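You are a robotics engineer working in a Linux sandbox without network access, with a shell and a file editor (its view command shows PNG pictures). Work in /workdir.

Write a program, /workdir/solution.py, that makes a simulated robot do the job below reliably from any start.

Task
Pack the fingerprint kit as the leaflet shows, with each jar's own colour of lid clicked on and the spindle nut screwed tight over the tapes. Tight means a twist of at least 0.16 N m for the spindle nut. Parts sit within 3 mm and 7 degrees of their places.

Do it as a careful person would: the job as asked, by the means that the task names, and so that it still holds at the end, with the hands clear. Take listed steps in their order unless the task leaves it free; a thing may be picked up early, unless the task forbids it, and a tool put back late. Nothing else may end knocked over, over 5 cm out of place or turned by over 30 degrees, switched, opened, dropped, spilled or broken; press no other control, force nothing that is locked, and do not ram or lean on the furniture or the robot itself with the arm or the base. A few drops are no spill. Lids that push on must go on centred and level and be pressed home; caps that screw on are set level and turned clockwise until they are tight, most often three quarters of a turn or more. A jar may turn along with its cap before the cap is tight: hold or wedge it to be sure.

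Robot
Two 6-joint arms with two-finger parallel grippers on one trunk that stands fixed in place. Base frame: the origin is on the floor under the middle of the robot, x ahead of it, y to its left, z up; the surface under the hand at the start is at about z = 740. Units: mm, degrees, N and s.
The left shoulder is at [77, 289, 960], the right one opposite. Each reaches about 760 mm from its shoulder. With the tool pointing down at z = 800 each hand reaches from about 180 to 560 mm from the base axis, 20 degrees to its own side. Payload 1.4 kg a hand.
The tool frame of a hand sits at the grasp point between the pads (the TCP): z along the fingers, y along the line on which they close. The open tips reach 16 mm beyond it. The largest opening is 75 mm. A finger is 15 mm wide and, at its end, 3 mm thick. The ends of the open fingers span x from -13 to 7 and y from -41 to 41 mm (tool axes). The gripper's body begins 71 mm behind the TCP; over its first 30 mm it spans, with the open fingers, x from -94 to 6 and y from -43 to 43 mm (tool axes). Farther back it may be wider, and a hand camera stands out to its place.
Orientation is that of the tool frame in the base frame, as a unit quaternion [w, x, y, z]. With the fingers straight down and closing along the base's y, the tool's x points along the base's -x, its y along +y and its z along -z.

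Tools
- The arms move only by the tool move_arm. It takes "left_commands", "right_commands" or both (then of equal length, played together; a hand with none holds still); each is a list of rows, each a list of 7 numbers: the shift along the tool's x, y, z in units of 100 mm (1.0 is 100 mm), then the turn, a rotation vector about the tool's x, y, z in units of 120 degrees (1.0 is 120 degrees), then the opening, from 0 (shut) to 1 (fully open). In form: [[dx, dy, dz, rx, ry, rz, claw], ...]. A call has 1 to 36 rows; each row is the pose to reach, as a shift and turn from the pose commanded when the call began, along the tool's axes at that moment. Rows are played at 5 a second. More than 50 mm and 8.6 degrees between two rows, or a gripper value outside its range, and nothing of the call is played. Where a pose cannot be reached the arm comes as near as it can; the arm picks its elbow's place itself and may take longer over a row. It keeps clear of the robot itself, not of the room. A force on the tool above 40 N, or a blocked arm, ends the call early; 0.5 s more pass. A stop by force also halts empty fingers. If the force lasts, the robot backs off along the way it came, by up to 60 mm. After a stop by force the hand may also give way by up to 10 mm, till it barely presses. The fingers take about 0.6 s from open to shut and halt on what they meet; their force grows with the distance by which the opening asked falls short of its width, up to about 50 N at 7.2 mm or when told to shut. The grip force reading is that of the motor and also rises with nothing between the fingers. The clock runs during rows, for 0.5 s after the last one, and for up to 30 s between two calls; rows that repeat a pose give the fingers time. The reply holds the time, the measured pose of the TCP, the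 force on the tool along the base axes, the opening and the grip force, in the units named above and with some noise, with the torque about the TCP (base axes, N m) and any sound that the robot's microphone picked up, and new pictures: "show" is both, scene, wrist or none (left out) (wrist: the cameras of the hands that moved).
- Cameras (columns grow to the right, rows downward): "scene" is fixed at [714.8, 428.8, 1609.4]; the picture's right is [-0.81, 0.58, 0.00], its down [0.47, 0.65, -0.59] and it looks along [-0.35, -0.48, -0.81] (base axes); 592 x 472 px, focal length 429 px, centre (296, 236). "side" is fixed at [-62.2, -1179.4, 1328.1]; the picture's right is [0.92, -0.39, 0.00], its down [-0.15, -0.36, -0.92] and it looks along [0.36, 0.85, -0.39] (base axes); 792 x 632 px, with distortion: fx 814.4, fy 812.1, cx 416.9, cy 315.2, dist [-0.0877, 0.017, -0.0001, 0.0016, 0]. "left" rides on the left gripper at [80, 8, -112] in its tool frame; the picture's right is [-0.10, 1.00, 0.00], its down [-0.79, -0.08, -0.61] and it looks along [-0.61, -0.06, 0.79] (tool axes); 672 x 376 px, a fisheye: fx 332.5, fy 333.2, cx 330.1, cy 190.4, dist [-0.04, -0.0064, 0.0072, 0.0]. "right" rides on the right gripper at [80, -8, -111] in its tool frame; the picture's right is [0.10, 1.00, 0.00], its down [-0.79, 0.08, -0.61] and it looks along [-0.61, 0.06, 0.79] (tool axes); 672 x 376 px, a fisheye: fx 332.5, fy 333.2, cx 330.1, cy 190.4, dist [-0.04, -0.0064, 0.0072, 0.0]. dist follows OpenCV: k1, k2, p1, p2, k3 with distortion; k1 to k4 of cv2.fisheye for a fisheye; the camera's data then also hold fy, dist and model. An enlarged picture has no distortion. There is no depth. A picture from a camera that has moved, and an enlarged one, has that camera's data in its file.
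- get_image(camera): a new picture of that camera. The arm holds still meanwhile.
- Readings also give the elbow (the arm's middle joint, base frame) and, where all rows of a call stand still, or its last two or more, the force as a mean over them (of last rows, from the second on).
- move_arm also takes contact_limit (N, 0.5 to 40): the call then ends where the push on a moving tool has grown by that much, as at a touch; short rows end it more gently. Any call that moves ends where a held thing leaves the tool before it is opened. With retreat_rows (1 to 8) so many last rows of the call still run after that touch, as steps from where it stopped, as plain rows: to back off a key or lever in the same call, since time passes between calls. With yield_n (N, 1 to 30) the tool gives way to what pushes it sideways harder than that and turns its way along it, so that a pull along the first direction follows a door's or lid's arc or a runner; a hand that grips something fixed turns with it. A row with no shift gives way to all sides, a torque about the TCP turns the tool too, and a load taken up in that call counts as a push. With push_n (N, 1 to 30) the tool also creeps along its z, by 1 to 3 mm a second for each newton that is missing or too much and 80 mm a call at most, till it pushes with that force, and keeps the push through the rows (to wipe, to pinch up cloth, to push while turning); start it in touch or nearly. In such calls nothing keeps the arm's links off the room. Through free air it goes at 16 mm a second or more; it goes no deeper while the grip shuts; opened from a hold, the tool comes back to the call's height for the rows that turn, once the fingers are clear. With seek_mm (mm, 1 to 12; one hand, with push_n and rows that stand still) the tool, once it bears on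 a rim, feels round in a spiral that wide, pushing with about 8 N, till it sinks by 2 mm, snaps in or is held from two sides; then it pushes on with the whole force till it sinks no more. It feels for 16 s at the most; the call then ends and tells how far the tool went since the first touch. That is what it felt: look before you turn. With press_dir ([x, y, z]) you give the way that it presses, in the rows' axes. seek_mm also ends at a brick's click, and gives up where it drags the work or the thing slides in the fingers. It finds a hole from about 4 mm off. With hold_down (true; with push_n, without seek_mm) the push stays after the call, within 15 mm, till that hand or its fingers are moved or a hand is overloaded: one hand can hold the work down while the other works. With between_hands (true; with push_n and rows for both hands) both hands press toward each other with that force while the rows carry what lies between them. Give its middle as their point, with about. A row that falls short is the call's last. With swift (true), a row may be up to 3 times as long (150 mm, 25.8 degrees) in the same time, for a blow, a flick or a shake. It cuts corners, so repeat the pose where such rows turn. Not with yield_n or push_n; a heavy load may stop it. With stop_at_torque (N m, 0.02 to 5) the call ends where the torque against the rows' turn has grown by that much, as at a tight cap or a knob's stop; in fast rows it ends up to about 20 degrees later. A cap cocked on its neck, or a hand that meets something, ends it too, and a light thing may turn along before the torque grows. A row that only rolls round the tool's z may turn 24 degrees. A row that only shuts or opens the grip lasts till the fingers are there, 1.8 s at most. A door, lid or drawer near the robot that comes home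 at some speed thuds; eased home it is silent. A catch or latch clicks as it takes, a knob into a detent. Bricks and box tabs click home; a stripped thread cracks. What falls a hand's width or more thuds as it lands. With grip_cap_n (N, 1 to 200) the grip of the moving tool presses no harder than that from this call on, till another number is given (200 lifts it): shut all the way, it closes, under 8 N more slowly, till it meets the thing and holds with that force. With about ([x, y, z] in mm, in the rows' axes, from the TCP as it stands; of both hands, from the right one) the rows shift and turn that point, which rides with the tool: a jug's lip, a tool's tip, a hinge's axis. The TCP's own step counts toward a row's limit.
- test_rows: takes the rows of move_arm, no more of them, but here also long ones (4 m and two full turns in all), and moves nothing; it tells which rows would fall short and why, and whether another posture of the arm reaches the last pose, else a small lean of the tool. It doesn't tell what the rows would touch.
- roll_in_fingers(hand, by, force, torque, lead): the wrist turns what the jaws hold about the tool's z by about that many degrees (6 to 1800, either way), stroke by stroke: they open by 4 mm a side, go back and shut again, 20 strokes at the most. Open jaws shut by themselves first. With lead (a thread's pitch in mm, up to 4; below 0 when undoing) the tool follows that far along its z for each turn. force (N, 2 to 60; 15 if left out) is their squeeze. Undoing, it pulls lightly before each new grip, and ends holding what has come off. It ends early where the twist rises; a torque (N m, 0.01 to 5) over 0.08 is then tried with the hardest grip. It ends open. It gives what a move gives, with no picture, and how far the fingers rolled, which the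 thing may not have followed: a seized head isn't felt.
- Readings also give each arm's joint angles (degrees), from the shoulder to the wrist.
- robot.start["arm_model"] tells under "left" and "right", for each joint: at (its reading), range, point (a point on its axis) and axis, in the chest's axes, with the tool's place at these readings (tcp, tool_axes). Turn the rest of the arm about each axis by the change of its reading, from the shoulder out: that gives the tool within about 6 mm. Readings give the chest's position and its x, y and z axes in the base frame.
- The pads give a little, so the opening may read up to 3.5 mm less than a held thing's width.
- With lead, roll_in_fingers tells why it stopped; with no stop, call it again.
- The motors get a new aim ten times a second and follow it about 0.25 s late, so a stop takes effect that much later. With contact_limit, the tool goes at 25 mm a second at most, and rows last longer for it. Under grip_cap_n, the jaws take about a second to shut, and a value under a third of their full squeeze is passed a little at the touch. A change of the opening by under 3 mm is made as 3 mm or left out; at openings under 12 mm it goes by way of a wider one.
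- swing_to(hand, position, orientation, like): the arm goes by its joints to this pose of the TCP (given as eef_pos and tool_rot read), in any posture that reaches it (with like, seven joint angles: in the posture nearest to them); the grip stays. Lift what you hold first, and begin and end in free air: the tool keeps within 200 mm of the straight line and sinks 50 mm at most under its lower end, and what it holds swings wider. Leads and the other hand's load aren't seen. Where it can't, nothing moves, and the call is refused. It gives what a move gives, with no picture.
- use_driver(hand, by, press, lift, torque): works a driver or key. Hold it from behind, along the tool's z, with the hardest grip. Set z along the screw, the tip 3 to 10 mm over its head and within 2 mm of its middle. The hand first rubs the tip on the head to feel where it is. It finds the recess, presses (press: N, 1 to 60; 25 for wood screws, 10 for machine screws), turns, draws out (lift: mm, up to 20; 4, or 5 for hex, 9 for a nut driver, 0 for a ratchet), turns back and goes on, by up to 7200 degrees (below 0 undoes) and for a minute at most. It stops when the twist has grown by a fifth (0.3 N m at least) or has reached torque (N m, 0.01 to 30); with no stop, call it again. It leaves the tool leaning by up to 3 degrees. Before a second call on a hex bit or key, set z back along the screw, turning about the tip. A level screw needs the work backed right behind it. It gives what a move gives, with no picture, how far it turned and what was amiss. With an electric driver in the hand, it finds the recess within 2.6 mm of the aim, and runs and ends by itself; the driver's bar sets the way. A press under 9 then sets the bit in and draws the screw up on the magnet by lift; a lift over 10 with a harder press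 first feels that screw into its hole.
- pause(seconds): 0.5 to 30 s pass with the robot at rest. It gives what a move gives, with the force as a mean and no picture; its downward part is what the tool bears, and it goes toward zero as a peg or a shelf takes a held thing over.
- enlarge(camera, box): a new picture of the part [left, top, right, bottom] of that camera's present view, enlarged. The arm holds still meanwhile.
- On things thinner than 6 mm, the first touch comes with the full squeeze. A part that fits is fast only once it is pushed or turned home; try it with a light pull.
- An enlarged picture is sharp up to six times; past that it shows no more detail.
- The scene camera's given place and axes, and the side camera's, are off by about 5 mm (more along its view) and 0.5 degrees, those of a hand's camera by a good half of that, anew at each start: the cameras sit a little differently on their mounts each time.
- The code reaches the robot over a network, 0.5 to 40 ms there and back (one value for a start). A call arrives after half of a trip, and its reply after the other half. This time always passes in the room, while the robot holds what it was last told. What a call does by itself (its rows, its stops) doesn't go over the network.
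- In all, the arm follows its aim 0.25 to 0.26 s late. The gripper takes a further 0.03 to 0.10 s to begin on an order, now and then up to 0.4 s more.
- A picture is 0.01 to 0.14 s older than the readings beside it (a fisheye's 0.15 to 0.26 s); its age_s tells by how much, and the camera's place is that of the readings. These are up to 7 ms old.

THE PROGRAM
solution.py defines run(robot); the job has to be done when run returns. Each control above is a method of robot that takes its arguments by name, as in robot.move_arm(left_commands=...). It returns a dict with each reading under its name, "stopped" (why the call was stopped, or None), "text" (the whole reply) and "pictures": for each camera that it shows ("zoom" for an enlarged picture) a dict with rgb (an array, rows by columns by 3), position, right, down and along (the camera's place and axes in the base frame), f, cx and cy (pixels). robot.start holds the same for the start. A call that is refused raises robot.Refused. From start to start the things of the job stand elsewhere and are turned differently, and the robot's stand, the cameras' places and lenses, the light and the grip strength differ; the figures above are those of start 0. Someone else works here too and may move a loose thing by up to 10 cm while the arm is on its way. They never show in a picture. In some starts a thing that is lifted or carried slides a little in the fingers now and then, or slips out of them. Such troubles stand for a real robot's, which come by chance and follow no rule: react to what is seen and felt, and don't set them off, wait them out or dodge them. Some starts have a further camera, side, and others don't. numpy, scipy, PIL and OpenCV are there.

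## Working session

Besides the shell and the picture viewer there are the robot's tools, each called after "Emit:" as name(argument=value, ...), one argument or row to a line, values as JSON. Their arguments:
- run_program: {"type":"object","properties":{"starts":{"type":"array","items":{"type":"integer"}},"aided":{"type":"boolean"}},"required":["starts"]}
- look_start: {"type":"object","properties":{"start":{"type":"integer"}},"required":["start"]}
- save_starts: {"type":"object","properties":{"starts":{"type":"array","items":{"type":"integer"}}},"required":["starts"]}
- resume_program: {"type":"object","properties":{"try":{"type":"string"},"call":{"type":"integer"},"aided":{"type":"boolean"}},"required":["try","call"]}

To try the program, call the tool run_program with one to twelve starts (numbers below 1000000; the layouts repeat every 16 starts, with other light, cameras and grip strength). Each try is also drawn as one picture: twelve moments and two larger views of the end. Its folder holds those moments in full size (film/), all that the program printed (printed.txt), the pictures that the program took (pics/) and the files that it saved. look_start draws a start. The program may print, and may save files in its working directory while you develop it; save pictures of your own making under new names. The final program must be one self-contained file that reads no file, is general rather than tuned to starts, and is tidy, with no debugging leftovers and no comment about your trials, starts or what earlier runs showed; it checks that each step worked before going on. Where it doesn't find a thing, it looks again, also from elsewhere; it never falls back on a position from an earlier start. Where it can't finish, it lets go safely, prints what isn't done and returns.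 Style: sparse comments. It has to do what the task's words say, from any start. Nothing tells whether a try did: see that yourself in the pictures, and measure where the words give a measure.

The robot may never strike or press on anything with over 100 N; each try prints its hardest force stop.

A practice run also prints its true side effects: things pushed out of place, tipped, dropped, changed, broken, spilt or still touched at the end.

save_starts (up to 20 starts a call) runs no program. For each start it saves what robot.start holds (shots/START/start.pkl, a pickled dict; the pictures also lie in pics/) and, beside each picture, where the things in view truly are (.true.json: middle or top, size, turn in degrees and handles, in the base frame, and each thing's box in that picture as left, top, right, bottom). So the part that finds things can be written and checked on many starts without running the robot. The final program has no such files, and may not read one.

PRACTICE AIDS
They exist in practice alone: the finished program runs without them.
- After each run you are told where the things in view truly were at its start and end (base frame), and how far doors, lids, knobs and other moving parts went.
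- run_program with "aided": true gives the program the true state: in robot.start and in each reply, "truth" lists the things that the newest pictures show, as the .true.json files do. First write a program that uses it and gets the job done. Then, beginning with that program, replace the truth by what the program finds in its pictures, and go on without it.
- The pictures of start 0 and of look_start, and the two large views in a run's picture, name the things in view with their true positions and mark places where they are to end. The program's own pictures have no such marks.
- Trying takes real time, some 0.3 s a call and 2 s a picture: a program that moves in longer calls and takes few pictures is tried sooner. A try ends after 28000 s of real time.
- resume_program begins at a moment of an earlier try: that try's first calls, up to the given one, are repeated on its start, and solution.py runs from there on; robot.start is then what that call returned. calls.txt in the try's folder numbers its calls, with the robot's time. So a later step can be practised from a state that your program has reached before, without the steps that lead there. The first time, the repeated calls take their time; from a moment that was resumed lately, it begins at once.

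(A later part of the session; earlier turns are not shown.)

```bash
cd /workdir && cat src/c1_track.py src/c2_detect.py
```

```text
from b_shapes import *
#MAIN


# ---------------------------------------------------------------- fitting shapes to pictures

STEP = 1e-3
NUDGES = from_twist(np.vstack([np.zeros(6), STEP * np.eye(6)]))


def image_edges(picture, T, rows):
    """Pixels of the edge points and their normals, which point to the darker side where that is known."""
    points = rows[:, 0]
    pixels, ahead, aside = picture.project(apply(T, np.stack([points, points + 0.1 * rows[:, 1], points + 0.1 * rows[:, 2]])))
    normals = unit(ahead - pixels)[:, ::-1] * [-1, 1]
    return pixels, np.where(((aside - pixels) * normals).sum(1, keepdims=True) < 0, -normals, normals)


def pixel_rates(picture, T, points):
    pixels = picture.project(apply(T @ NUDGES, points))
    return np.moveaxis(pixels[1:] - pixels[0], 0, -1) / STEP


def contrast(before, after, darkens):
    step = before - after
    size = np.where(darkens, np.maximum(step.mean(-1), 0), norm(step, axis=-1) / 1.7)
    return size, ((before + after).mean(-1) / 2 + 0.03) ** -0.6


def find_edges(picture, pixels, normals, darkens, reach):
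    """Offsets along the normals to the likeliest edges, and how strong those are."""
    offsets = np.arange(-np.ceil(reach) - 1.5, np.ceil(reach) + 1.6, 0.5)
    line = pixels[:, None] + normals[:, None] * offsets[:, None]
    aside = 1.5 * (normals[:, None, ::-1] * [-1, 1])
    values = sample(picture.linear, np.stack([line - aside, line, line + aside])).mean(0)
    size, gain = contrast(values[:, :-4], values[:, 4:], darkens[:, None])
    offsets = offsets[3:-3]
    peak = (size[:, 1:-1] >= size[:, 2:]) & (size[:, 1:-1] > size[:, :-2])
    strength = np.where(peak, (size * gain)[:, 1:-1], 0)
    j = (np.sqrt(strength) * np.exp(-(offsets / reach) ** 2)).argmax(1)
    i = np.arange(len(j))
    a, b, c = size[i, j], size[i, j + 1], size[i, j + 2]
    return offsets[j] + np.clip(0.25 * (a - c) / np.minimum(a - 2 * b + c, -1e-9), -0.5, 0.5), strength[i, j]


def best_shift(picture, pixels, normals, darkens, spread):
    """The shift in the picture, within the given covariance, that lays most edge points on edges."""
    reach = np.minimum(3.5 * np.sqrt(np.diag(spread)), 200) + 1
    step = max(1.0, np.sqrt(reach.prod()) / 14)
    shift, score = np.zeros(2), 0
    image = picture.linear if step < 2.5 else cv2.GaussianBlur(picture.linear, (0, 0), step / 2.5)
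    for step, reach, image in ((step, reach, image), (max(1.0, step / 3), np.full(2, step), picture.linear)):
        shifts = shift + grid(*[step * np.arange(-n, n + 1) for n in (reach / step).astype(int)])
        spots = pixels + shifts[:, None]
        size, gain = contrast(*sample(image, np.stack([spots - step * normals, spots + step * normals])), darkens)
        scores = (np.minimum(size * gain, 0.35) / 0.35 * picture.holds(spots)).mean(1)
        scores -= 0.006 * (shifts @ np.linalg.inv(spread + np.eye(2)) * shifts).sum(1)
        shift, score = shifts[scores.argmax()], scores.max()
    return shift, score


class Fit:
    """The pose of a shape in a picture, starting from a guess with a known covariance in the shape's frame."""

    FAINT, SWELL = 0.05, 0.2

    def __init__(self, picture, shape, guess, spread, others):
        self.picture, self.shape, self.guess, self.others = picture, shape, guess, others
        self.spread = spread + 1e-8 * np.eye(6)
        self.pose, self.hits, self.count, self.share, self.surprise = guess, (), 0, 0.0, 0.0
        rows = self.visible(guess)
        self.size = len(rows)
        if len(rows) >= 12:
            self.refine(self.search(rows[::len(rows) // 120 + 1]))

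    def visible(self, T):
        rows = self.shape.outline(inverse(T)[:3, 3])
        points = apply(T, rows[:, 0])
        keep = self.picture.holds(self.picture.project(points)) & (points[:, 2] > 20)
        return rows[keep][~self.others.hide(np.zeros(3), points[keep], 1.5)]

    def search(self, rows):
        rates = pixel_rates(self.picture, self.guess, rows[:, 0])
        mean_rate = rates.mean(0)
        shift_spread = mean_rate @ self.spread @ mean_rate.T
        gain = self.spread @ mean_rate.T @ np.linalg.inv(shift_spread + 0.01 * np.eye(2))
        rest = self.spread - gain @ mean_rate @ self.spread
        warp = np.sqrt(np.einsum('nai,ij,naj', rates, rest, rates) / len(rows))
        draws = np.random.default_rng(0).multivariate_normal(np.zeros(6), rest, int(min(40, warp ** 2 / 2)) + 1, check_valid='ignore')
        draws[0] = 0
        found = []
        for draw in draws:
            edges = image_edges(self.picture, self.guess @ from_twist(draw), rows)
            shift, score = best_shift(self.picture, *edges, rows[:, 2].any(1), shift_spread)
            found.append((score, draw, edges[0] + shift))
        _, state, target = max(found, key=lambda item: item[0])
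        for _ in range(2):
            state = state + gain @ (target - image_edges(self.picture, self.guess @ from_twist(state), rows)[0]).mean(0)
        self.reach = np.clip(2 + 1.5 * warp, 3, 12)
        return state

    def refine(self, state):
        """Besides the pose, it allows for an outline that looks a little too wide or too slim all round."""
        prior = np.linalg.inv(np.pad(self.spread, (0, 1)) + np.diag([0] * 6 + [self.SWELL ** 2]))
        for reach in np.geomspace(self.reach, 2, 3 + int(self.reach / 3)):
            T = self.guess @ from_twist(state)
            rows = self.visible(T)
            if len(rows) < 12:
                return
            pixels, normals = image_edges(self.picture, T, rows)
            offsets, strength = find_edges(self.picture, pixels, normals, rows[:, 2].any(1), reach)
            rates = np.einsum('na,nai->ni', normals, pixel_rates(self.picture, T, rows[:, 0]))
            noise = np.hypot(0.25, 0.1 * norm(rates[:, :3], axis=1))
            trust = np.clip(strength / self.FAINT - 0.7, 0, 1) * min(1, 40 / len(rows)) / noise ** 2
            rates = np.c_[rates, np.sign(((pixels - pixels.mean(0)) * normals).sum(1))]
            step = np.zeros(7)
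            for scale in (reach / 2, reach / 3, reach / 4, reach / 4):
                weights = trust / (1 + ((offsets - rates @ step) / np.maximum(scale, 1.3 * noise)) ** 2) ** 1.5
                normal = rates.T @ (weights[:, None] * rates)
                step = np.linalg.solve(normal + prior, rates.T @ (weights * offsets) - prior[:, :6] @ state)
            state = to_twist(from_twist(state) @ from_twist(step[:6]))
        misses = offsets - rates @ step
        self.information = (normal - np.outer(normal[6], normal[6]) / (normal + prior)[6, 6])[:6, :6]
        self.pose, self.pull = self.guess @ from_twist(state), rates.T[:6] @ (weights * misses)
        self.rows, self.hits = rows, (abs(misses) < 2.5 * noise) & (strength > self.FAINT)
        self.count, self.share = self.hits.sum(), self.hits.mean()
        self.surprise = np.sqrt(state @ prior[:6, :6] @ state)

    @property
    def score(self):
        return len(self.hits) * (self.share - 0.4)


class Belief:
    """One Gaussian over the errors of the arms and cameras and the poses of all things."""

    def __init__(self):
        self.mean, self.cov = np.zeros(0), np.zeros((0, 0))

    def add(self, sigma):
        block = slice(len(self.mean), len(self.mean) + len(sigma))
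        self.mean, self.cov = np.pad(self.mean, (0, len(sigma))), np.pad(self.cov, (0, len(sigma)))
        self.fade(block, 0, sigma)
        return block

    def fade(self, block, keep, sigma):
        keep = np.broadcast_to(keep, len(sigma))
        self.mean[block] *= keep
        self.cov[block] *= keep[:, None]
        self.cov[:, block] *= keep
        self.cov[block, block] += np.diag((1 - keep ** 2) * np.square(sigma))

    def loosen(self, block, sigma):
        self.cov[block, block] += np.diag(np.square(sigma))

    def linearise(self, function, origin=None):
        poses = function(self.mean + np.vstack([0 * self.mean, STEP * np.eye(len(self.mean))]))
        twists = to_twist(inverse(poses[0] if origin is None else origin) @ poses)
        return poses[0], twists[0], (twists[1:] - twists[0]).T / STEP

    def predict(self, function):
        T, _, rates = self.linearise(function)
        return T, rates @ self.cov @ rates.T

    def update(self, function, seen, information, pull=np.zeros(6)):
        start = self.mean
        for _ in range(5):
            _, miss, rates = self.linearise(function, seen)
            gain = self.cov @ rates.T @ np.linalg.inv(np.eye(6) + information @ rates @ self.cov @ rates.T)
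            before, self.mean = self.mean, start + gain @ (pull - information @ (miss + rates @ (start - self.mean)))
            if abs(rates @ (self.mean - before)).max() < 0.5:
                break
        self.cov = self.cov - gain @ information @ rates @ self.cov
        self.cov = (self.cov + self.cov.T) / 2
from c1_track import *
#MAIN


# ---------------------------------------------------------------- finding things by colour

WOOD, GLARE, GREEN, BLACK, WHITE, RED, ORANGE, BLUE, PURPLE, YELLOW, BRASS, HIDDEN = range(12)
COLOURS = np.array([  # warmth, magenta and brightness against the table's, then their spreads
    (0.02, -0.02, -0.05, 0.11, 0.05, 0.45), (-0.16, 0.01, 0.45, 0.07, 0.04, 0.3), (-0.35, -0.115, 0.3, 0.08, 0.035, 0.35),
    (-0.36, 0.02, -0.7, 0.1, 0.06, 0.5), (-0.34, -0.01, 0.7, 0.08, 0.035, 0.35), (0.5, 0.7, -0.4, 0.25, 0.2, 0.55),
    (0.56, 0.08, -0.45, 0.17, 0.09, 0.45), (-0.85, 0.04, -0.15, 0.15, 0.07, 0.4), (-0.4, 0.8, -0.9, 0.2, 0.28, 0.4),
    (0.04, -0.22, 0.6, 0.09, 0.05, 0.22), (0.35, -0.33, -0.15, 0.25, 0.1, 0.5)], np.float32)
OPPONENTS = np.array([(0.707, 0, -0.707), (0.707, -1.414, 0.707), (0.333, 0.333, 0.333)], np.float32).T
WORK_LOW, WORK_HIGH = np.array([178, -620]), np.array([800, 600])


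class View:
    """A picture taken from a known place, as a map of colour names."""

    def __init__(self, picture, place, robot_solids):
        self.picture, self.eye, self.to_camera = picture, place[:3, 3], inverse(place)
        shades = np.log(cv2.GaussianBlur(picture.rgb.astype(np.float32), (0, 0), 0.8) + 6) @ OPPONENTS
        shades -= self.table_shade(shades)
        cost = [(((shades - mean) / spread) ** 2).sum(-1) + 2 * np.log(spread.prod()) for mean, spread in COLOURS.reshape(-1, 2, 3)]
        self.names = np.pad(np.argmin(cost, 0).astype(np.uint8)[1:-1, 1:-1], 1, constant_values=HIDDEN)
        self.cover(robot_solids)

    def cover(self, solids):
        for T, half in zip(solids.frames, solids.half):
            cuts = np.linspace(-1, 1, int(half[1] / 50) + 2)
            for span in zip(cuts, cuts[1:]):
                corners = apply(self.to_camera @ T, grid((-1, 0, 1), span, (-1, 0, 1)) * (half + 4))
                if corners[:, 2].max() > 20:
                    hull = cv2.convexHull(self.picture.project(corners[corners[:, 2] > 0]).round().astype(np.int32))
                    cv2.fillConvexPoly(self.names, hull, HIDDEN)

    def table_shade(self, shades):
        pixels = self.picture.project(apply(self.to_camera, grid(range(200, 800, 6), range(-500, 550, 6), [TABLE])))
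        found = sample(shades, np.vstack([pixels[self.picture.holds(pixels)], self.picture.centre]))
        shade = np.array([0.4, -0.02, 0])
        for _ in range(4):
            weights = np.exp(-(((found - shade)[:, :2] / [0.1, 0.06]) ** 2).sum(1)) + 1e-9
            shade = weights @ found / weights.sum()
        return shade.astype(np.float32)

    def colours(self, points):
        local = apply(self.to_camera, points)
        u, v = np.moveaxis(np.clip(self.picture.project(local).round(), 0, self.picture.size - 1).astype(int), -1, 0)
        names = np.where(local[..., 2] > 20, self.names[v, u], HIDDEN)
        return names, (names != HIDDEN) * np.minimum(1, self.picture.focal[0] / norm(local, axis=-1)) ** 2


class Patch:
    """The part of a thing that has one colour, as an upright box or cylinder."""

    def __init__(self, colour, half, bottom, top, is_round=True):
        self.colour, self.centre, self.half = colour, (bottom + top) / 2 * Z, np.array([*half, (top - bottom) / 2])
        self.body = Solids([(pose(), Shape().solid(self.centre, self.half, is_round).solids)])
        self.step = np.clip(np.median(self.half) / 3, 4, 16)
        lattice = np.outer(np.arange(100), 1.22074 ** -np.arange(1, 4)) % 1
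        self.points = self.centre + (2 * lattice - 1) * (self.half + 2.5 * self.step)

    def match(self, views, poses):
        """How much more of the patch's outline has its colour than of what lies around it."""
        points, sums = apply(poses, self.points), np.zeros((2, 2, len(poses)))
        for view in views:
            names, weights = view.colours(points)
            if weights.any():
                eyes = np.repeat(apply(inverse(poses), view.eye[None]), len(self.points), 1)
                inside = self.body.hide(eyes.reshape(-1, 3), (3 * self.points - 2 * eyes).reshape(-1, 3)).reshape(names.shape)
                weights = weights * np.array([inside, ~inside])
                sums += [(weights * (names == self.colour)).sum(-1), weights.sum(-1)]
        return sums[0, 0] / (sums[1, 0] + 6) - (sums[0, 1] + 6) / (sums[1, 1] + 12)

    def spots(self, views, height, low, high, taken):
        xs, ys = np.arange(low[0], high[0], self.step), np.arange(low[1], high[1], self.step)
        spots, total, weight = grid(xs, ys, [height]), 0, 0.1
        for names, weights in (view.colours(spots) for view in views):
            total, weight = total + weights * (names == self.colour), weight + weights
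        share = (total / weight).reshape(len(xs), len(ys))
        peaks = cv2.blur(share, (3, 3)) - cv2.blur(share, (int(4 * self.half.max() / self.step) | 1,) * 2)
        order = np.argsort(-np.where(taken.distance(spots, 5) > 3, peaks.ravel(), -1))
        return spots[order[:250]]

    def search(self, views, rest, yaws, low, high, taken):
        """The likeliest poses, each the resting pose turned and shifted on the level, with their scores."""
        centre = apply(rest, self.centre[None])[0]
        spots = self.spots(views, centre[2], low, high, taken)[::1 + len(yaws) // 4]
        place = lambda rows: pose(rows[:, :3]) @ spin(Z, rows[:, 3]) @ pose(-centre) @ rest
        rows = np.array([(*spot, yaw) for spot in spots for yaw in yaws])
        scores, found = self.match(views, place(rows)), []
        while len(rows) and len(found) < 4:
            best = rows[scores.argmax()]
            apart = norm(rows[:, :2] - best[:2], axis=1) > 6 * self.step
            rows, scores = rows[apart], scores[apart]
            moves = grid(*[(-self.step, 0, self.step)] * 2, [0], (-6, 0, 6) if len(yaws) > 1 else [0])
            for scale in (1, 1, 0.5, 0.25):
                near = self.match(views, place(best + scale * moves))
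                best = best + scale * moves[near.argmax()]
            found.append((near.max() * (best[0] > WORK_LOW[0]), place(best[None])[0]))
        return sorted(found, key=lambda item: -item[0])
```

```bash
cd /workdir && cat src/d_arm.py src/e_world.py
```

```text
from c2_detect import *
#MAIN


# ---------------------------------------------------------------- the arms

FRICTION = np.array([0.04, 0.3, 0.15, 0.55, 0.4, 0.45])
STIFFNESS = np.array([5.2, 6.1, 4.5, 0.38, 0.18, 0.16])
BACKLASH = np.array([0.137, 0.055, 0.015, 0.08, 0.04, 0.04])
SAG = np.array([0, 0.035, 0.045, 0.3, 0.6, 0])
WANDER = np.array([0.05, 0.06, 0.06, 0.09, 0.09, 0.09])
FOOTING = np.array([0, 0, -3, 0, -1.0, 0])
PARKED = np.array([-35, -35, 115, 70, 90, 0], float)
OPEN = 75.0
PAD = np.array([-0.5, 0, 11])
BODY = Solids([(pose(), FURNITURE.solids[1:])])
FINGER = np.array([  # spheres: x, z, radius
    (5, 14.5, 1.5), (-0.5, 14.5, 1.5), (-6, 10, 2), (5, 8, 2), (-12, 4, 2.3), (4.5, 1, 2.5), (-4, 2, 2.5), (-19, -3, 2.8),
    (4, -7, 3.2), (-8, -8, 3), (-25, -11, 3.5), (3.5, -15, 4), (-10, -17, 4), (-33, -21, 5), (2, -24, 5.5), (-15, -27, 6),
    (-42, -31, 7), (0, -35, 8), (-20, -38, 8.5), (-55, -42, 8), (-3, -48, 11), (-25, -52, 11), (-48, -52, 10), (-68, -49, 9),
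    (-86, -51, 9)])
HAND = np.vstack([grid(range(-84, 0, 20), (-33, -11, 11, 33), [-70], [11]), grid([-44], [0], (-100, -130, -160), [30]),
                  (-85, 0, -95, 18), grid(range(0, 70, 15), [0], [-120], [9]),
                  moved(pose((85, 0, -115)) @ spin(Y, -37), grid(*[(-5.5, 5.5)] * 3, [9]))])
LIMBS = {1: grid([0], [0], range(135, 270, 65), [42]), 2: np.c_[between((0, 0, 30), (245, 0, 60), 5), np.full(5, 36)],
         3: np.array([(0, 0, 0, 38), (50, 0, -74, 38), (78, 0, -74, 34)])}


def reachable(q):
    if not np.isfinite(q).all():
        raise Failure('a pose is out of reach')
    return q


def limb_spheres(side, q):
    frames = links(side, q)
    return np.concatenate([moved(frames[i], spheres) for i, spheres in LIMBS.items()], -2)


def hand_spheres(side, opening):
    x, z, radius = FINGER.T
    hand = HAND + np.outer(HAND[:, 0] >= 0, [0, 8 * side, 0, 0])
    return np.vstack([np.c_[x, sign * (opening / 2 + radius), z, radius] for sign in (1, -1)] + [hand])


class Arm:
    """Moves one arm, and learns how its true pose differs from what its motors read."""

    def __init__(self, robot, belief, name):
        self.robot, self.belief, self.name, self.side = robot, belief, name, SIDES[name]
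        self.errors = belief.add(np.r_[0.8, 0.7, 0.7, 3.5, 3, 3, 0.02 + BACKLASH / 4, 0.03 + SAG / 4])
        self.wander = belief.add(WANDER)
        self.base = belief.add([13, 7, 4, 0.3, 0.5, 0.5])
        self.mount = belief.add([3, 3, 3, 0.3, 0.3, 0.3])
        self.leads = np.array([-FRICTION, FRICTION])
        self.play, self.q, self.opening, self.load, self.heard = np.zeros(6), None, OPEN, None, ''
        self.snags = []  # tool poses near which something went wrong
        self.read(robot.start)
        self.command = forward(self.side, self.q)
        self.picture = Picture(robot.start['pictures'][name])
        self.eye = inverse(self.command) @ self.picture.nominal

    def read(self, reply, path=()):
        get = lambda key: np.array(reply[f'{self.name}_{key}'])
        q = get('joint angles')[[0, 1, 3, 4, 5, 6]]
        T, turn = forward(self.side, q), Rotation.from_quat(np.roll(get('tool_rot'), -1))
        miss = np.r_[get('eef_pos') - T[:3, 3], (turn * Rotation.from_matrix(T[:3, :3].T)).as_rotvec(degrees=True)]
        rates = jacobian(self.side, q) * np.repeat([np.pi / 180, 1], 3)[:, None]
        q = q + np.linalg.solve(rates.T @ rates + np.eye(6), rates.T @ miss)
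        if self.q is not None:
            steps = np.diff(np.vstack([self.q, *path, q]), axis=0)
            for step in steps:
                self.play = self.play_after(step)
            self.belief.fade(self.wander, np.exp(-abs(steps).sum(0) / 10 - abs(steps).sum() / 100), WANDER)
        self.q, self.width = q, float(get('gripper_width'))
        self.force, self.torque = get('force'), get('ft_torque')
        self.heard += str(reply.get('heard') or '')
        self.clock = reply['clock']  #DBG

    def play_after(self, step):
        return np.clip(self.play + step / 0.15, -1, 1)

    def offsets(self, x, q):
        """True joint angles less their readings: zero errors, play, sag, and a shift of the arm's foot that fades at full stretch."""
        *frames, tool = links(self.side, q)
        reach = np.hypot(*np.moveaxis(np.array(frames + [tool])[..., :2, 3] - shoulder(self.side)[:2], -1, 0))
        hand = (reach[4] + reach[6]) / 2
        weight = np.stack([0 * hand, 11 * reach[2] + 9 * reach[3] + 13 * hand - 33 * reach[1],
                           9 * (reach[3] - reach[2]) + 13 * (hand - reach[2]), 12 * (hand - reach[3]),
                           700 * np.cos(np.radians(q[..., 4])), 0 * hand], -1) / 1000
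        zero, play, sag = np.split(x[..., self.errors], 3, -1)
        nudge = pose(shoulder(self.side)) @ from_twist(0.01 * (FOOTING + x[..., self.base])) @ pose(-shoulder(self.side))
        shift = 100 * (backward(self.side, nudge @ tool) - q)
        shift *= 8.6 / np.maximum(abs(shift).max(-1, keepdims=True), 8.6)
        return zero + (play - BACKLASH) * self.play_after(q - self.q) + (sag + SAG) * weight + shift + x[..., self.wander]

    def locate(self, x, q=None):
        q = self.q if q is None else q
        return forward(self.side, q + self.offsets(x, q))

    def camera(self, x, picture):
        return self.locate(x) @ self.eye @ from_twist(x[..., self.mount])

    @property
    def pose(self):
        return self.locate(self.belief.mean)

    def solids(self, whole=True):
        """What hides things from a camera; the hand's own sees only the fingers."""
        groups = [(self.pose, finger_shape(self.width).solids)]
        if whole:
            limbs = limb_spheres(self.side, backward(self.side, self.pose))
            spheres = np.vstack([limbs, moved(self.pose, hand_spheres(self.side, 0)[-17:])])
            groups.append((pose(), np.c_[spheres[:, [0, 1, 2, 3, 3, 3]], np.ones(len(spheres))]))
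        return groups

    def solve(self, T):
        """The readings at which the tool truly has these poses."""
        q = true = backward(self.side, T)
        for _ in range(7):
            q = true - self.offsets(self.belief.mean, q)
        return q

    def leeway(self, q):
        """Room to the joint limits and to the robot's body; the robot enforces both on its readings."""
        spheres = moved(forward(self.side, q), hand_spheres(self.side, 90))
        spheres[..., -8:, 3] += 13  # the camera
        return np.minimum(slack(q), (BODY.distance(spheres[..., :3], 60) - spheres[..., 3]).min(-1) - 4)

    def send(self, path, opening=None, hold=0, **options):
        """Plays one row for each set of joint angles; returns why the arm stopped short, if it did."""
        self.opening = self.opening if opening is None else float(np.clip(opening, 0, OPEN))
        path = reachable(np.vstack([path] + [path[-1]] * hold))
        for part in np.array_split(path, (len(path) + 35) // 36):
            poses = forward(self.side, part)
            rows = np.c_[to_twist(inverse(self.command) @ poses) / np.repeat([100, 120], 3), np.full(len(part), self.opening / OPEN)]
            reply = self.robot.move_arm(**{f'{self.name}_commands': rows.tolist()}, **options)
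            extra = {k: v for k, v in reply.items() if v and not k.startswith(('left', 'right', 'chest', 'clock', 'pictures', 'text', 'truth'))}; lines = [l for l in reply['text'].split('\n') if not l.startswith(('left_', 'right_', 'chest', 'clock')) and 'joints allow' not in l]  #DBG
            if extra or lines: log('    REPLY', extra, lines)  #DBG
            if reply['stopped'] or 'out of reach' in reply['text']:
                self.read(reply)
                self.command = forward(self.side, self.q)
                return reply['stopped'] or 'out of reach'
            self.read(reply, part[:-hold - 3])
            self.command = poses[-1]
        return ''

    @property
    def aim(self):
        return backward(self.side, self.command)

    def sync(self):
        """Gives the last command anew, since a stop of either arm shifts the commands of both."""
        position, turn = self.command[:3, 3], np.roll(Rotation.from_matrix(self.command[:3, :3]).as_quat(), 1)
        with suppress(self.robot.Refused):
            self.read(self.robot.swing_to(hand=self.name, position=position.tolist(), orientation=turn.tolist(),
                                          like=np.insert(self.aim, 2, 0).tolist()))
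            return  #DBG
        log('    SYNC REFUSED')  #DBG

    def follow(self, *legs, speeds=(1.0,), **options):
        """Runs through legs of joint angles, easing in and out, and leading each joint by its friction at the end."""
        rows = self.aim[None]
        for leg, speed in zip(legs, speeds):
            path = reachable(np.vstack([rows[-1], leg]))
            path = np.vstack([np.linspace(a, b, 8, endpoint=False) for a, b in zip(path, path[1:])] + [path[-1]])
            poses = forward(self.side, path)
            steps = to_twist(inverse(poses[:-1]) @ poses[1:])
            clock = np.r_[0, np.cumsum(np.maximum(norm(steps[:, :3], axis=1) / 44, norm(steps[:, 3:], axis=1) / 7.2) / speed + 1e-6)]
            moments = easing(int(clock[-1]) + 3) * clock[-1]
            rows = np.vstack([rows, np.array([np.interp(moments, clock, joint) for joint in path.T]).T])
        rows[-1] += self.lead(rows[-1] - rows[-3])
        return self.send(rows[1:], **options)

    def slide(self, T, point=np.zeros(3), step=12, hold=2, **options):
        """A straight move that brings a point of the tool to its place; wrist joints that are nearly right stay put."""
        start, goal = self.pose, reachable(self.solve(T))
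        still = abs(goal - self.q) < [0, 0, 0, 0, 0.6, 0.6]
        near = self.locate(self.belief.mean, np.where(still, self.q, goal))
        way = to_twist(inverse(start) @ pose(locus(T, point) - locus(near, point)) @ near)
        count = int(max(norm(way[:3]), 5 * norm(way[3:])) / step) + 3
        path = self.solve(start @ from_twist(np.outer(easing(count), way)))
        self.goal = np.where(still, self.q, path[-1])
        return self.send(path + np.where(still, self.aim - path[-1], self.lead(path[-1] - self.q)), hold=hold, **options)

    def lead(self, change):
        share = np.clip(change / 0.06, -1, 1)
        return self.leads.mean(0) + share * (self.leads[1] - self.leads[0]) / 2

    def lower(self, T, point=np.zeros(3), tolerance=np.inf):
        """Comes down to a pose in free air, anew if it lands too far aside, and learns how far the joints trail."""
        for attempt in range(5):
            if attempt:
                self.slide(raised(T, 8), point, hold=0)
                self.sync()
            start = self.q
            if self.slide(T, point):
                raise Failure('the arm was stopped on its way down')
            miss = locus(self.pose, point) - locus(T, point)
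            for j in np.flatnonzero((abs(self.goal - start) > 0.4) & (miss[2] < 1.8)):
                self.leads[int(self.goal[j] > start[j]), j] += 0.25 * np.clip(self.goal[j] - self.q[j], -0.6, 0.6)
            log('    lower', miss, 'dq', self.goal - start, 'err', self.goal - self.q)  #DBG
            if norm(miss * [1, 1, 0.4]) < tolerance + 0.2 * attempt:
                return
        if norm(miss) > 4:
            raise Failure('the hand does not get to its place')

    def bear(self, force=np.zeros(3), torque=np.zeros(3), point=np.zeros(3), rows=1, **options):
        """Aims each joint beyond its reading by as much as gives this force and torque at a point of the tool."""
        rates = jacobian(self.side, backward(self.side, self.pose))
        effort = rates.T @ np.r_[force / 1000, torque + np.cross(self.pose[:3, :3] @ point, force) / 1000]
        return self.send(np.linspace(self.aim, self.q + effort / STIFFNESS, rows + 1)[1:], **options)

    def rise(self, height):
        """Goes straight up, as far as the arm reaches."""
        poses = raised(self.pose, np.arange(height, 0, -5))
        usable = self.leeway(self.solve(poses)) > min(0, self.leeway(self.q)) - 1
        if usable.any():
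            self.slide(poses[usable.argmax()])

    def creep(self, rows, force, **options):
        """Goes down by up to 3 mm a row, or till it bears on something. Rows that stand still don't scatter the aim."""
        self.send(self.aim[None], hold=rows - 1, push_n=force, press_dir=(-self.command[2, :3]).tolist(), **options)
        self.command = forward(self.side, self.q)

    def twist(self, poses, torque):
        """Turns through the poses; returns whether the torque ended that early."""
        path = self.solve(poses)
        return 'torque' in self.send(path + self.lead(path[-1] - path[-2]), hold=1, stop_at_torque=torque)

    def squeeze(self, force):
        self.send(self.aim[None], 0, hold=2, grip_cap_n=force)

    def open(self, opening):
        self.send(self.aim[None], opening, hold=2)
from d_arm import *
#MAIN


# ---------------------------------------------------------------- the kit

Grip = namedtuple('Grip', 'width tips heading')  # height of the fingertips over the foot; heading None: any
Kind = namedtuple('Kind', 'shape patch foot entry squeeze grips')  # foot: its height at the start; entry: the way into its seat
DEPTH = 22
JARS = Kind(JAR, ((20.5, 20.5), 0, 44), 0, DEPTH, 35, [Grip(42, 25, None)])
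LIDS = Kind(LID, ((22.4, 22.4), 0, 15), 0, 10, 50, [Grip(44.8, 2.5, None)])
CARDS = Kind(CARD, ((8, 28), 14, 66, False), 8, DEPTH, 18, [Grip(56, 44, 0), Grip(16, 42, 90)])
INKS = CARDS._replace(shape=INK)
TAPES = Kind(TAPE, ((27, 27), 0, 24), 0, 50, 25, [Grip(54, 5, None)])
NUTS = Kind(NUT, ((18, 18), 0, 18), 0, 12, 50, [Grip(36, 4, None), Grip(36, 9, None)])
TORCHES = Kind(TORCH, ((12.5, 12.5), 0, 84), 0, DEPTH, 35, [Grip(28.8, 64, None)])
LOUPES = Kind(LOUPE, ((19, 19), 0, 40), 0, DEPTH, 30, [Grip(35, 29, None)])
BRUSHES = Kind(BRUSH, ((6, 6), 20, 82), 6, DEPTH, 22, [Grip(24, 112, None)])
WANDS = Kind(WAND, ((8, 8), 82, 102), 6, DEPTH, 35, [Grip(15.8, 80, None)])
KIT = [  # in the leaflet's order: name, kind, colour, place of the foot on the caddy, what it rests on
    ('black jar', JARS, BLACK, (-125, -40, -DEPTH), None),
    ('white jar', JARS, WHITE, (-60, -40, -DEPTH), None),
    ('red jar', JARS, RED, (5, -40, -DEPTH), None),
    ('black lid', LIDS, BLACK, (-125, -40, 36 - DEPTH), 'black jar'),
    ('white lid', LIDS, WHITE, (-60, -40, 36 - DEPTH), 'white jar'),
    ('red lid', LIDS, RED, (5, -40, 36 - DEPTH), 'red jar'),
    ('white cards', CARDS, WHITE, (66, -40, -DEPTH), None),
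    ('black cards', CARDS, BLACK, (104, -40, -DEPTH), None),
    ('ink box', INKS, BLUE, (142, -40, -DEPTH), None),
    ('lower tape', TAPES, YELLOW, (125, 40, 0), None),
    ('upper tape', TAPES._replace(entry=26), YELLOW, (125, 40, 24), 'lower tape'),
    ('spindle nut', NUTS, BLACK, (125, 40, 50), 'upper tape'),
    ('torch', TORCHES, PURPLE, (-5, 42, -DEPTH), None),
    ('loupe', LOUPES, BRASS, (53, 42, -DEPTH), None),
    ('outer brush', BRUSHES, ORANGE, (-140, 42, -DEPTH), None),
    ('inner brush', BRUSHES, ORANGE, (-98, 42, -DEPTH), None),
    ('wand', WANDS, BLACK, (-56, 42, -DEPTH), None)]


class Thing:
    def __init__(self, belief, name, shape, patch=None):
        self.belief, self.name, self.shape, self.patch = belief, name, shape, patch
        self.block = belief.add(np.ones(6))
        self.base = self.pivot = self.parent = None

    def put(self, T, sigma, parent=None):
        """The uncertainty is about the thing's foot in the parent's axes or, in a hand, about the pads in upright axes."""
        local = T if parent is None else inverse(parent.pose) @ T
        up = local[:3, 2]
        self.pivot = pose(PAD, np.c_[np.cross(Y, up), Y, up]) if isinstance(parent, Arm) else pose(local[:3, 3])
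        self.base, self.parent = inverse(self.pivot) @ local, parent
        self.belief.fade(self.block, 0, sigma)

    def local(self, x):
        return self.pivot @ from_twist(x[..., self.block]) @ self.base

    def locate(self, x):
        return self.local(x) if self.parent is None else self.parent.locate(x) @ self.local(x)

    @property
    def pose(self):
        return self.locate(self.belief.mean)

    @property
    def known(self):
        return self.base is not None


class Part(Thing):
    def __init__(self, belief, name, kind, colour, seat, support):
        super().__init__(belief, name, kind.shape, Patch(colour, *kind.patch))
        self.kind, self.seat, self.support = kind, pose(seat), support
        self.is_round, self.is_slim, self.done = kind.grips[0].heading is None, kind in (BRUSHES, WANDS), False
        self.middle = kind.shape.solids[:, [2, 5]].sum(1).max() / 2 * Z
        self.origin, self.last, self.denied = None, None, []

    def lose(self):
        self.last, self.base = self.pose[:3, 3], None

    def deny(self, reason):
        self.lose()
        self.denied.append(self.last)
        raise Failure(reason)

    def stand(self, T, spread):
        lean = 1.0 if self.kind.foot else 0.05
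        self.put(T, [spread, spread, 0.1 + lean / 3, lean, lean, 0.01 if self.is_round else spread])


class FixedCamera:
    def __init__(self, belief, name, picture):
        self.name, self.picture = name, picture
        self.block = belief.add([7, 7, 7, 0.5, 0.5, 0.5])

    def camera(self, x, picture):
        place = picture.nominal[:3, 3]
        return pose(place) @ from_twist(x[..., self.block]) @ pose(-place) @ picture.nominal


class World:
    """What is known of the things on the table, kept up to date from the cameras."""

    def __init__(self, robot):
        self.robot, self.belief = robot, Belief()
        self.arms = [Arm(robot, self.belief, name) for name in SIDES]
        pictures = robot.start['pictures']
        self.cameras = [FixedCamera(self.belief, name, Picture(pictures[name])) for name in ('scene', 'side') if name in pictures]
        self.caddy = Thing(self.belief, 'caddy', CADDY, Patch(GREEN, (170, 80), TABLE - DECK, 0, False))
        self.leaflet = Thing(self.belief, 'leaflet', LEAFLET, Patch(GREEN, (1, 73), 11, 80, False))
        self.racks = [Thing(self.belief, 'brush rack', BRUSH_RACK), Thing(self.belief, 'card rack', CARD_RACK)]
        self.parts = {row[0]: Part(self.belief, *row) for row in KIT}

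    def things(self, *left_out):
        things = [self.caddy, *self.parts.values(), *self.racks, self.leaflet]
        return [thing for thing in things if thing.known and thing not in left_out]

    def robot_solids(self, source):
        return [(pose(2 * (X + Z)), FURNITURE.solids[1:])] + [group for arm in self.arms for group in arm.solids(whole=arm is not source)]

    def view(self, source, picture):
        return View(picture, source.camera(self.belief.mean, picture), Solids(self.robot_solids(source)))

    def fit(self, source, picture, thing, blinds):
        relative = lambda x: inverse(source.camera(x, picture)) @ thing.locate(x)
        to_camera = inverse(source.camera(self.belief.mean, picture))
        # The line where a part enters the caddy looks like its foot, so the deck hides a little more than it does.
        groups = blinds + [(raised(other.pose, 2.5 * (other is self.caddy)), other.shape.cores) for other in self.things(thing)]
        fit = Fit(picture, thing.shape, *self.belief.predict(relative), Solids([(to_camera @ T, rows) for T, rows in groups]))
        fit.source = source
        share, count = (0.55, 60) if thing is self.caddy else (0.36 if isinstance(source, Arm) else 0.6, 20)
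        agrees = fit.share > share + 0.03 * fit.surprise and fit.surprise < 9
        fit.good, fit.amiss = agrees and fit.count >= count, not agrees and fit.size >= count
        log('     ', source.name, thing.name, 'ok' if fit.good else 'NO', 'share', fit.share, 'n', fit.count, 'of', fit.size, 'sur', fit.surprise, to_twist(inverse(fit.guess) @ fit.pose)) if fit.count and not getattr(self, 'quiet', 0) else 0  #DBG
        return fit, relative

    def observe(self, source, picture, things, doubts={}):
        """Fits each thing to the picture and learns from it; a doubt is a way in which it may have shifted, with a cost."""
        blinds, fits, belief = self.robot_solids(source), {}, self.belief
        for thing in things:
            if isinstance(thing.parent, Arm) and thing in doubts: self.dump(source.name, thing.name, picture.nominal, name='h%03d.pkl' % (self.shots + 1))  #DBG
            fit, relative = self.fit(source, picture, thing, blinds)
            merit = lambda other, weight=50 / max(fit.size, 30): weight * other.score - other.surprise ** 2 / 2
            before = belief.mean, belief.cov
            options = [(merit(fit), fit, before)]
            for block, cost, shift, sigma in doubts.get(thing, ()):
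                if fit.size >= 12 and cost + max(option[0] for option in options) < 24:
                    belief.mean, belief.cov = (value.copy() for value in before)
                    belief.mean[block] += shift
                    belief.loosen(block, sigma)
                    self.quiet = True  #DBG
                    other, _ = self.fit(source, picture, thing, blinds)
                    self.quiet = False  #DBG
                    options += [(merit(other) - cost, other, (belief.mean, belief.cov))] * int(other.good)
            _, fit, (belief.mean, belief.cov) = max(options, key=lambda option: option[0])
            if fit is not options[0][1]: log('    DOUBT', thing.name, source.name, 'share', options[0][1].share, fit.share, 'merit', options[0][0], _, to_twist(inverse(options[0][1].guess) @ fit.pose))  #DBG
            if fit.good:
                self.belief.update(relative, fit.pose, fit.information, fit.pull)
            fits[thing] = fit
            if fit.good and isinstance(source, Arm): pickle.dump(dict(arm=source.name, q=source.q, play=source.play, load=source.load and source.load.name, thing=thing.name, held=thing.parent is source, pose=fit.pose, info=fit.information, pull=fit.pull, nominal=picture.nominal, t=float(source.clock), share=fit.share, count=fit.count, shot=getattr(self, 'shots', 0) + 1), open('fits.pkl', 'ab'))  #DBG
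            self.draw(picture, fit)  #DBG
        self.save(source, picture)  #DBG
        return fits

    def draw(self, picture, fit):  #DBG
        if not hasattr(picture, 'drawn'): picture.drawn = cv2.resize((255 * (picture.rgb[:, :, ::-1] / 255) ** 0.7).astype(np.uint8), None, fx=1.5, fy=1.5, interpolation=cv2.INTER_CUBIC)  #DBG
        if fit.count:  #DBG
            for (u, v), hit in zip(picture.project(apply(fit.pose, fit.rows[:, 0])) * 1.5 + 0.25, fit.hits): cv2.circle(picture.drawn, (int(u * 4), int(v * 4)), 3, ((0, 255, 0) if fit.good else (255, 255, 0)) if hit else (0, 0, 255), -1, cv2.LINE_AA, 2)  #DBG
    def dump(self, *args, name=None):  #DBG
        file = name or 'd%03d.pkl' % self.shots  #DBG
        robots = [self.robot] + [a.robot for a in self.arms]; self.robot = self.arms[0].robot = self.arms[1].robot = None  #DBG
        def state(o): return {k: v for k, v in vars(o).items() if isinstance(v, (np.ndarray, float, bool, int, type(None)))}  #DBG
        things = [self.caddy, *self.parts.values(), *self.racks, self.leaflet]  #DBG
        name = lambda o: o and o.name  #DBG
        pickle.dump(dict(args=args, belief=state(self.belief), world=state(self), arms=[(state(a), name(a.load)) for a in self.arms], things=[(state(t), name(t.parent)) for t in things]), open(file, 'wb'))  #DBG
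        self.robot, self.arms[0].robot, self.arms[1].robot = robots  #DBG
    def restore(self, file):  #DBG
        d = pickle.load(open(file, 'rb')); things = [self.caddy, *self.parts.values(), *self.racks, self.leaflet]; by = {o.name: o for o in things + self.arms}  #DBG
        vars(self.belief).update(d['belief']); vars(self).update({k: v for k, v in d['world'].items() if k != 'robot'})  #DBG
        for a, (st, load) in zip(self.arms, d['arms']): st.pop('robot', 0); vars(a).update(st); a.load = by.get(load)  #DBG
        for t, (st, parent) in zip(things, d['things']): vars(t).update(st); t.parent = by.get(parent)  #DBG
        return d['args']  #DBG
    def save(self, source, picture):  #DBG
        self.shots = getattr(self, 'shots', 0) + 1  #DBG
        log('   shot', self.shots, 't', max(float(a.clock) for a in self.arms))  #DBG
        if hasattr(picture, 'drawn'): cv2.imwrite('s%03d.jpg' % self.shots, picture.drawn, [cv2.IMWRITE_JPEG_QUALITY, 85])  #DBG

    def near(self, point, radius):
        things = sorted(self.things(self.caddy, self.leaflet), key=lambda thing: norm(thing.pose[:2, 3] - point[:2]))
        return [self.caddy] * self.caddy.known + [thing for thing in things if norm(thing.pose[:2, 3] - point[:2]) < radius]

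    def snap(self, source):
        reply = self.robot.get_image(camera=source.name); self.truth = np.array(reply.get('truth') or [], object); return Picture(reply['pictures'][source.name])  #DBG
        return Picture(self.robot.get_image(camera=source.name)['pictures'][source.name])

    def zoom(self, source, point, size):
        """An enlarged picture, so many mm wide, around a point; None if the camera doesn't show it."""
        place = source.camera(self.belief.mean, source.picture)
        local = apply(inverse(place), point[None])
        centre = source.picture.project(local)[0]
        if local[0, 2] < 20 or not source.picture.holds(centre):
            return None
        half = np.minimum(max(size * source.picture.focal[0] / norm(local), source.picture.size[0] / 6), source.picture.size) / 2
        centre = np.clip(centre, half, source.picture.size - half)
        box = [int(value) for value in (*(centre - half), *(centre + half))]
        return Picture(self.robot.enlarge(camera=source.name, box=box)['pictures']['zoom'])

    def look(self, arm, part, doubts):
        """What the hand's camera shows near the tool."""
        arm.picture = self.snap(arm)
        doubts = {part: [(part.block, *doubt) for doubt in doubts], self.caddy: [(arm.wander, 4, 0, 5 * WANDER)]}
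        return self.observe(arm, arm.picture, self.near(arm.pose[:3, 3], 130), doubts)

    def watch(self, part, doubts):
        """What the fixed cameras show near a part."""
        point, doubts = locus(part.pose, 25 * Z), {part: [(part.block, *doubt) for doubt in doubts]}
        shots = [(camera, self.zoom(camera, point, 220)) for camera in self.cameras]
        return [self.observe(camera, picture, self.near(point, 130), doubts) for camera, picture in shots if picture]

    def confirm(self, part, doubts, arm=None):
        """Measures a part anew; false if edges and colour speak against its being there. The hand's camera is asked first."""
        fits = [self.look(arm, part, doubts)[part]] if arm else []
        plain = lambda: any(fit.good and fit.share > 0.5 for fit in fits)
        if not plain():
            fits += [seen[part] for seen in self.watch(part, doubts)]
        fits = [fit for fit in fits if fit.size >= 20]
        if not fits or plain():
            return True
        colour = part.patch.match([self.view(fit.source, fit.picture) for fit in fits], part.pose[None])[0]
        log('  colour', colour, 'share', [round(float(fit.share), 2) for fit in fits], [fit.size for fit in fits])  #DBG
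        return max(fit.share + 0.1 * fit.good for fit in fits) + max(colour, 0) / 2 > 0.55

    def check_mount(self, arm, picture):
        relative = lambda x: inverse(arm.camera(x, picture)) @ arm.locate(x)
        fit = Fit(picture, finger_shape(arm.width), *self.belief.predict(relative), Solids([]))
        if fit.share > 0.6: pickle.dump(dict(arm=arm.name, q=arm.q, play=arm.play, thing='fingers', pose=fit.pose, info=fit.information, pull=fit.pull, nominal=picture.nominal, t=float(arm.clock)), open('fits.pkl', 'ab'))  #DBG
        if fit.share > 0.6:
            self.belief.update(relative, fit.pose, 0.3 * fit.information, 0.3 * fit.pull)
```

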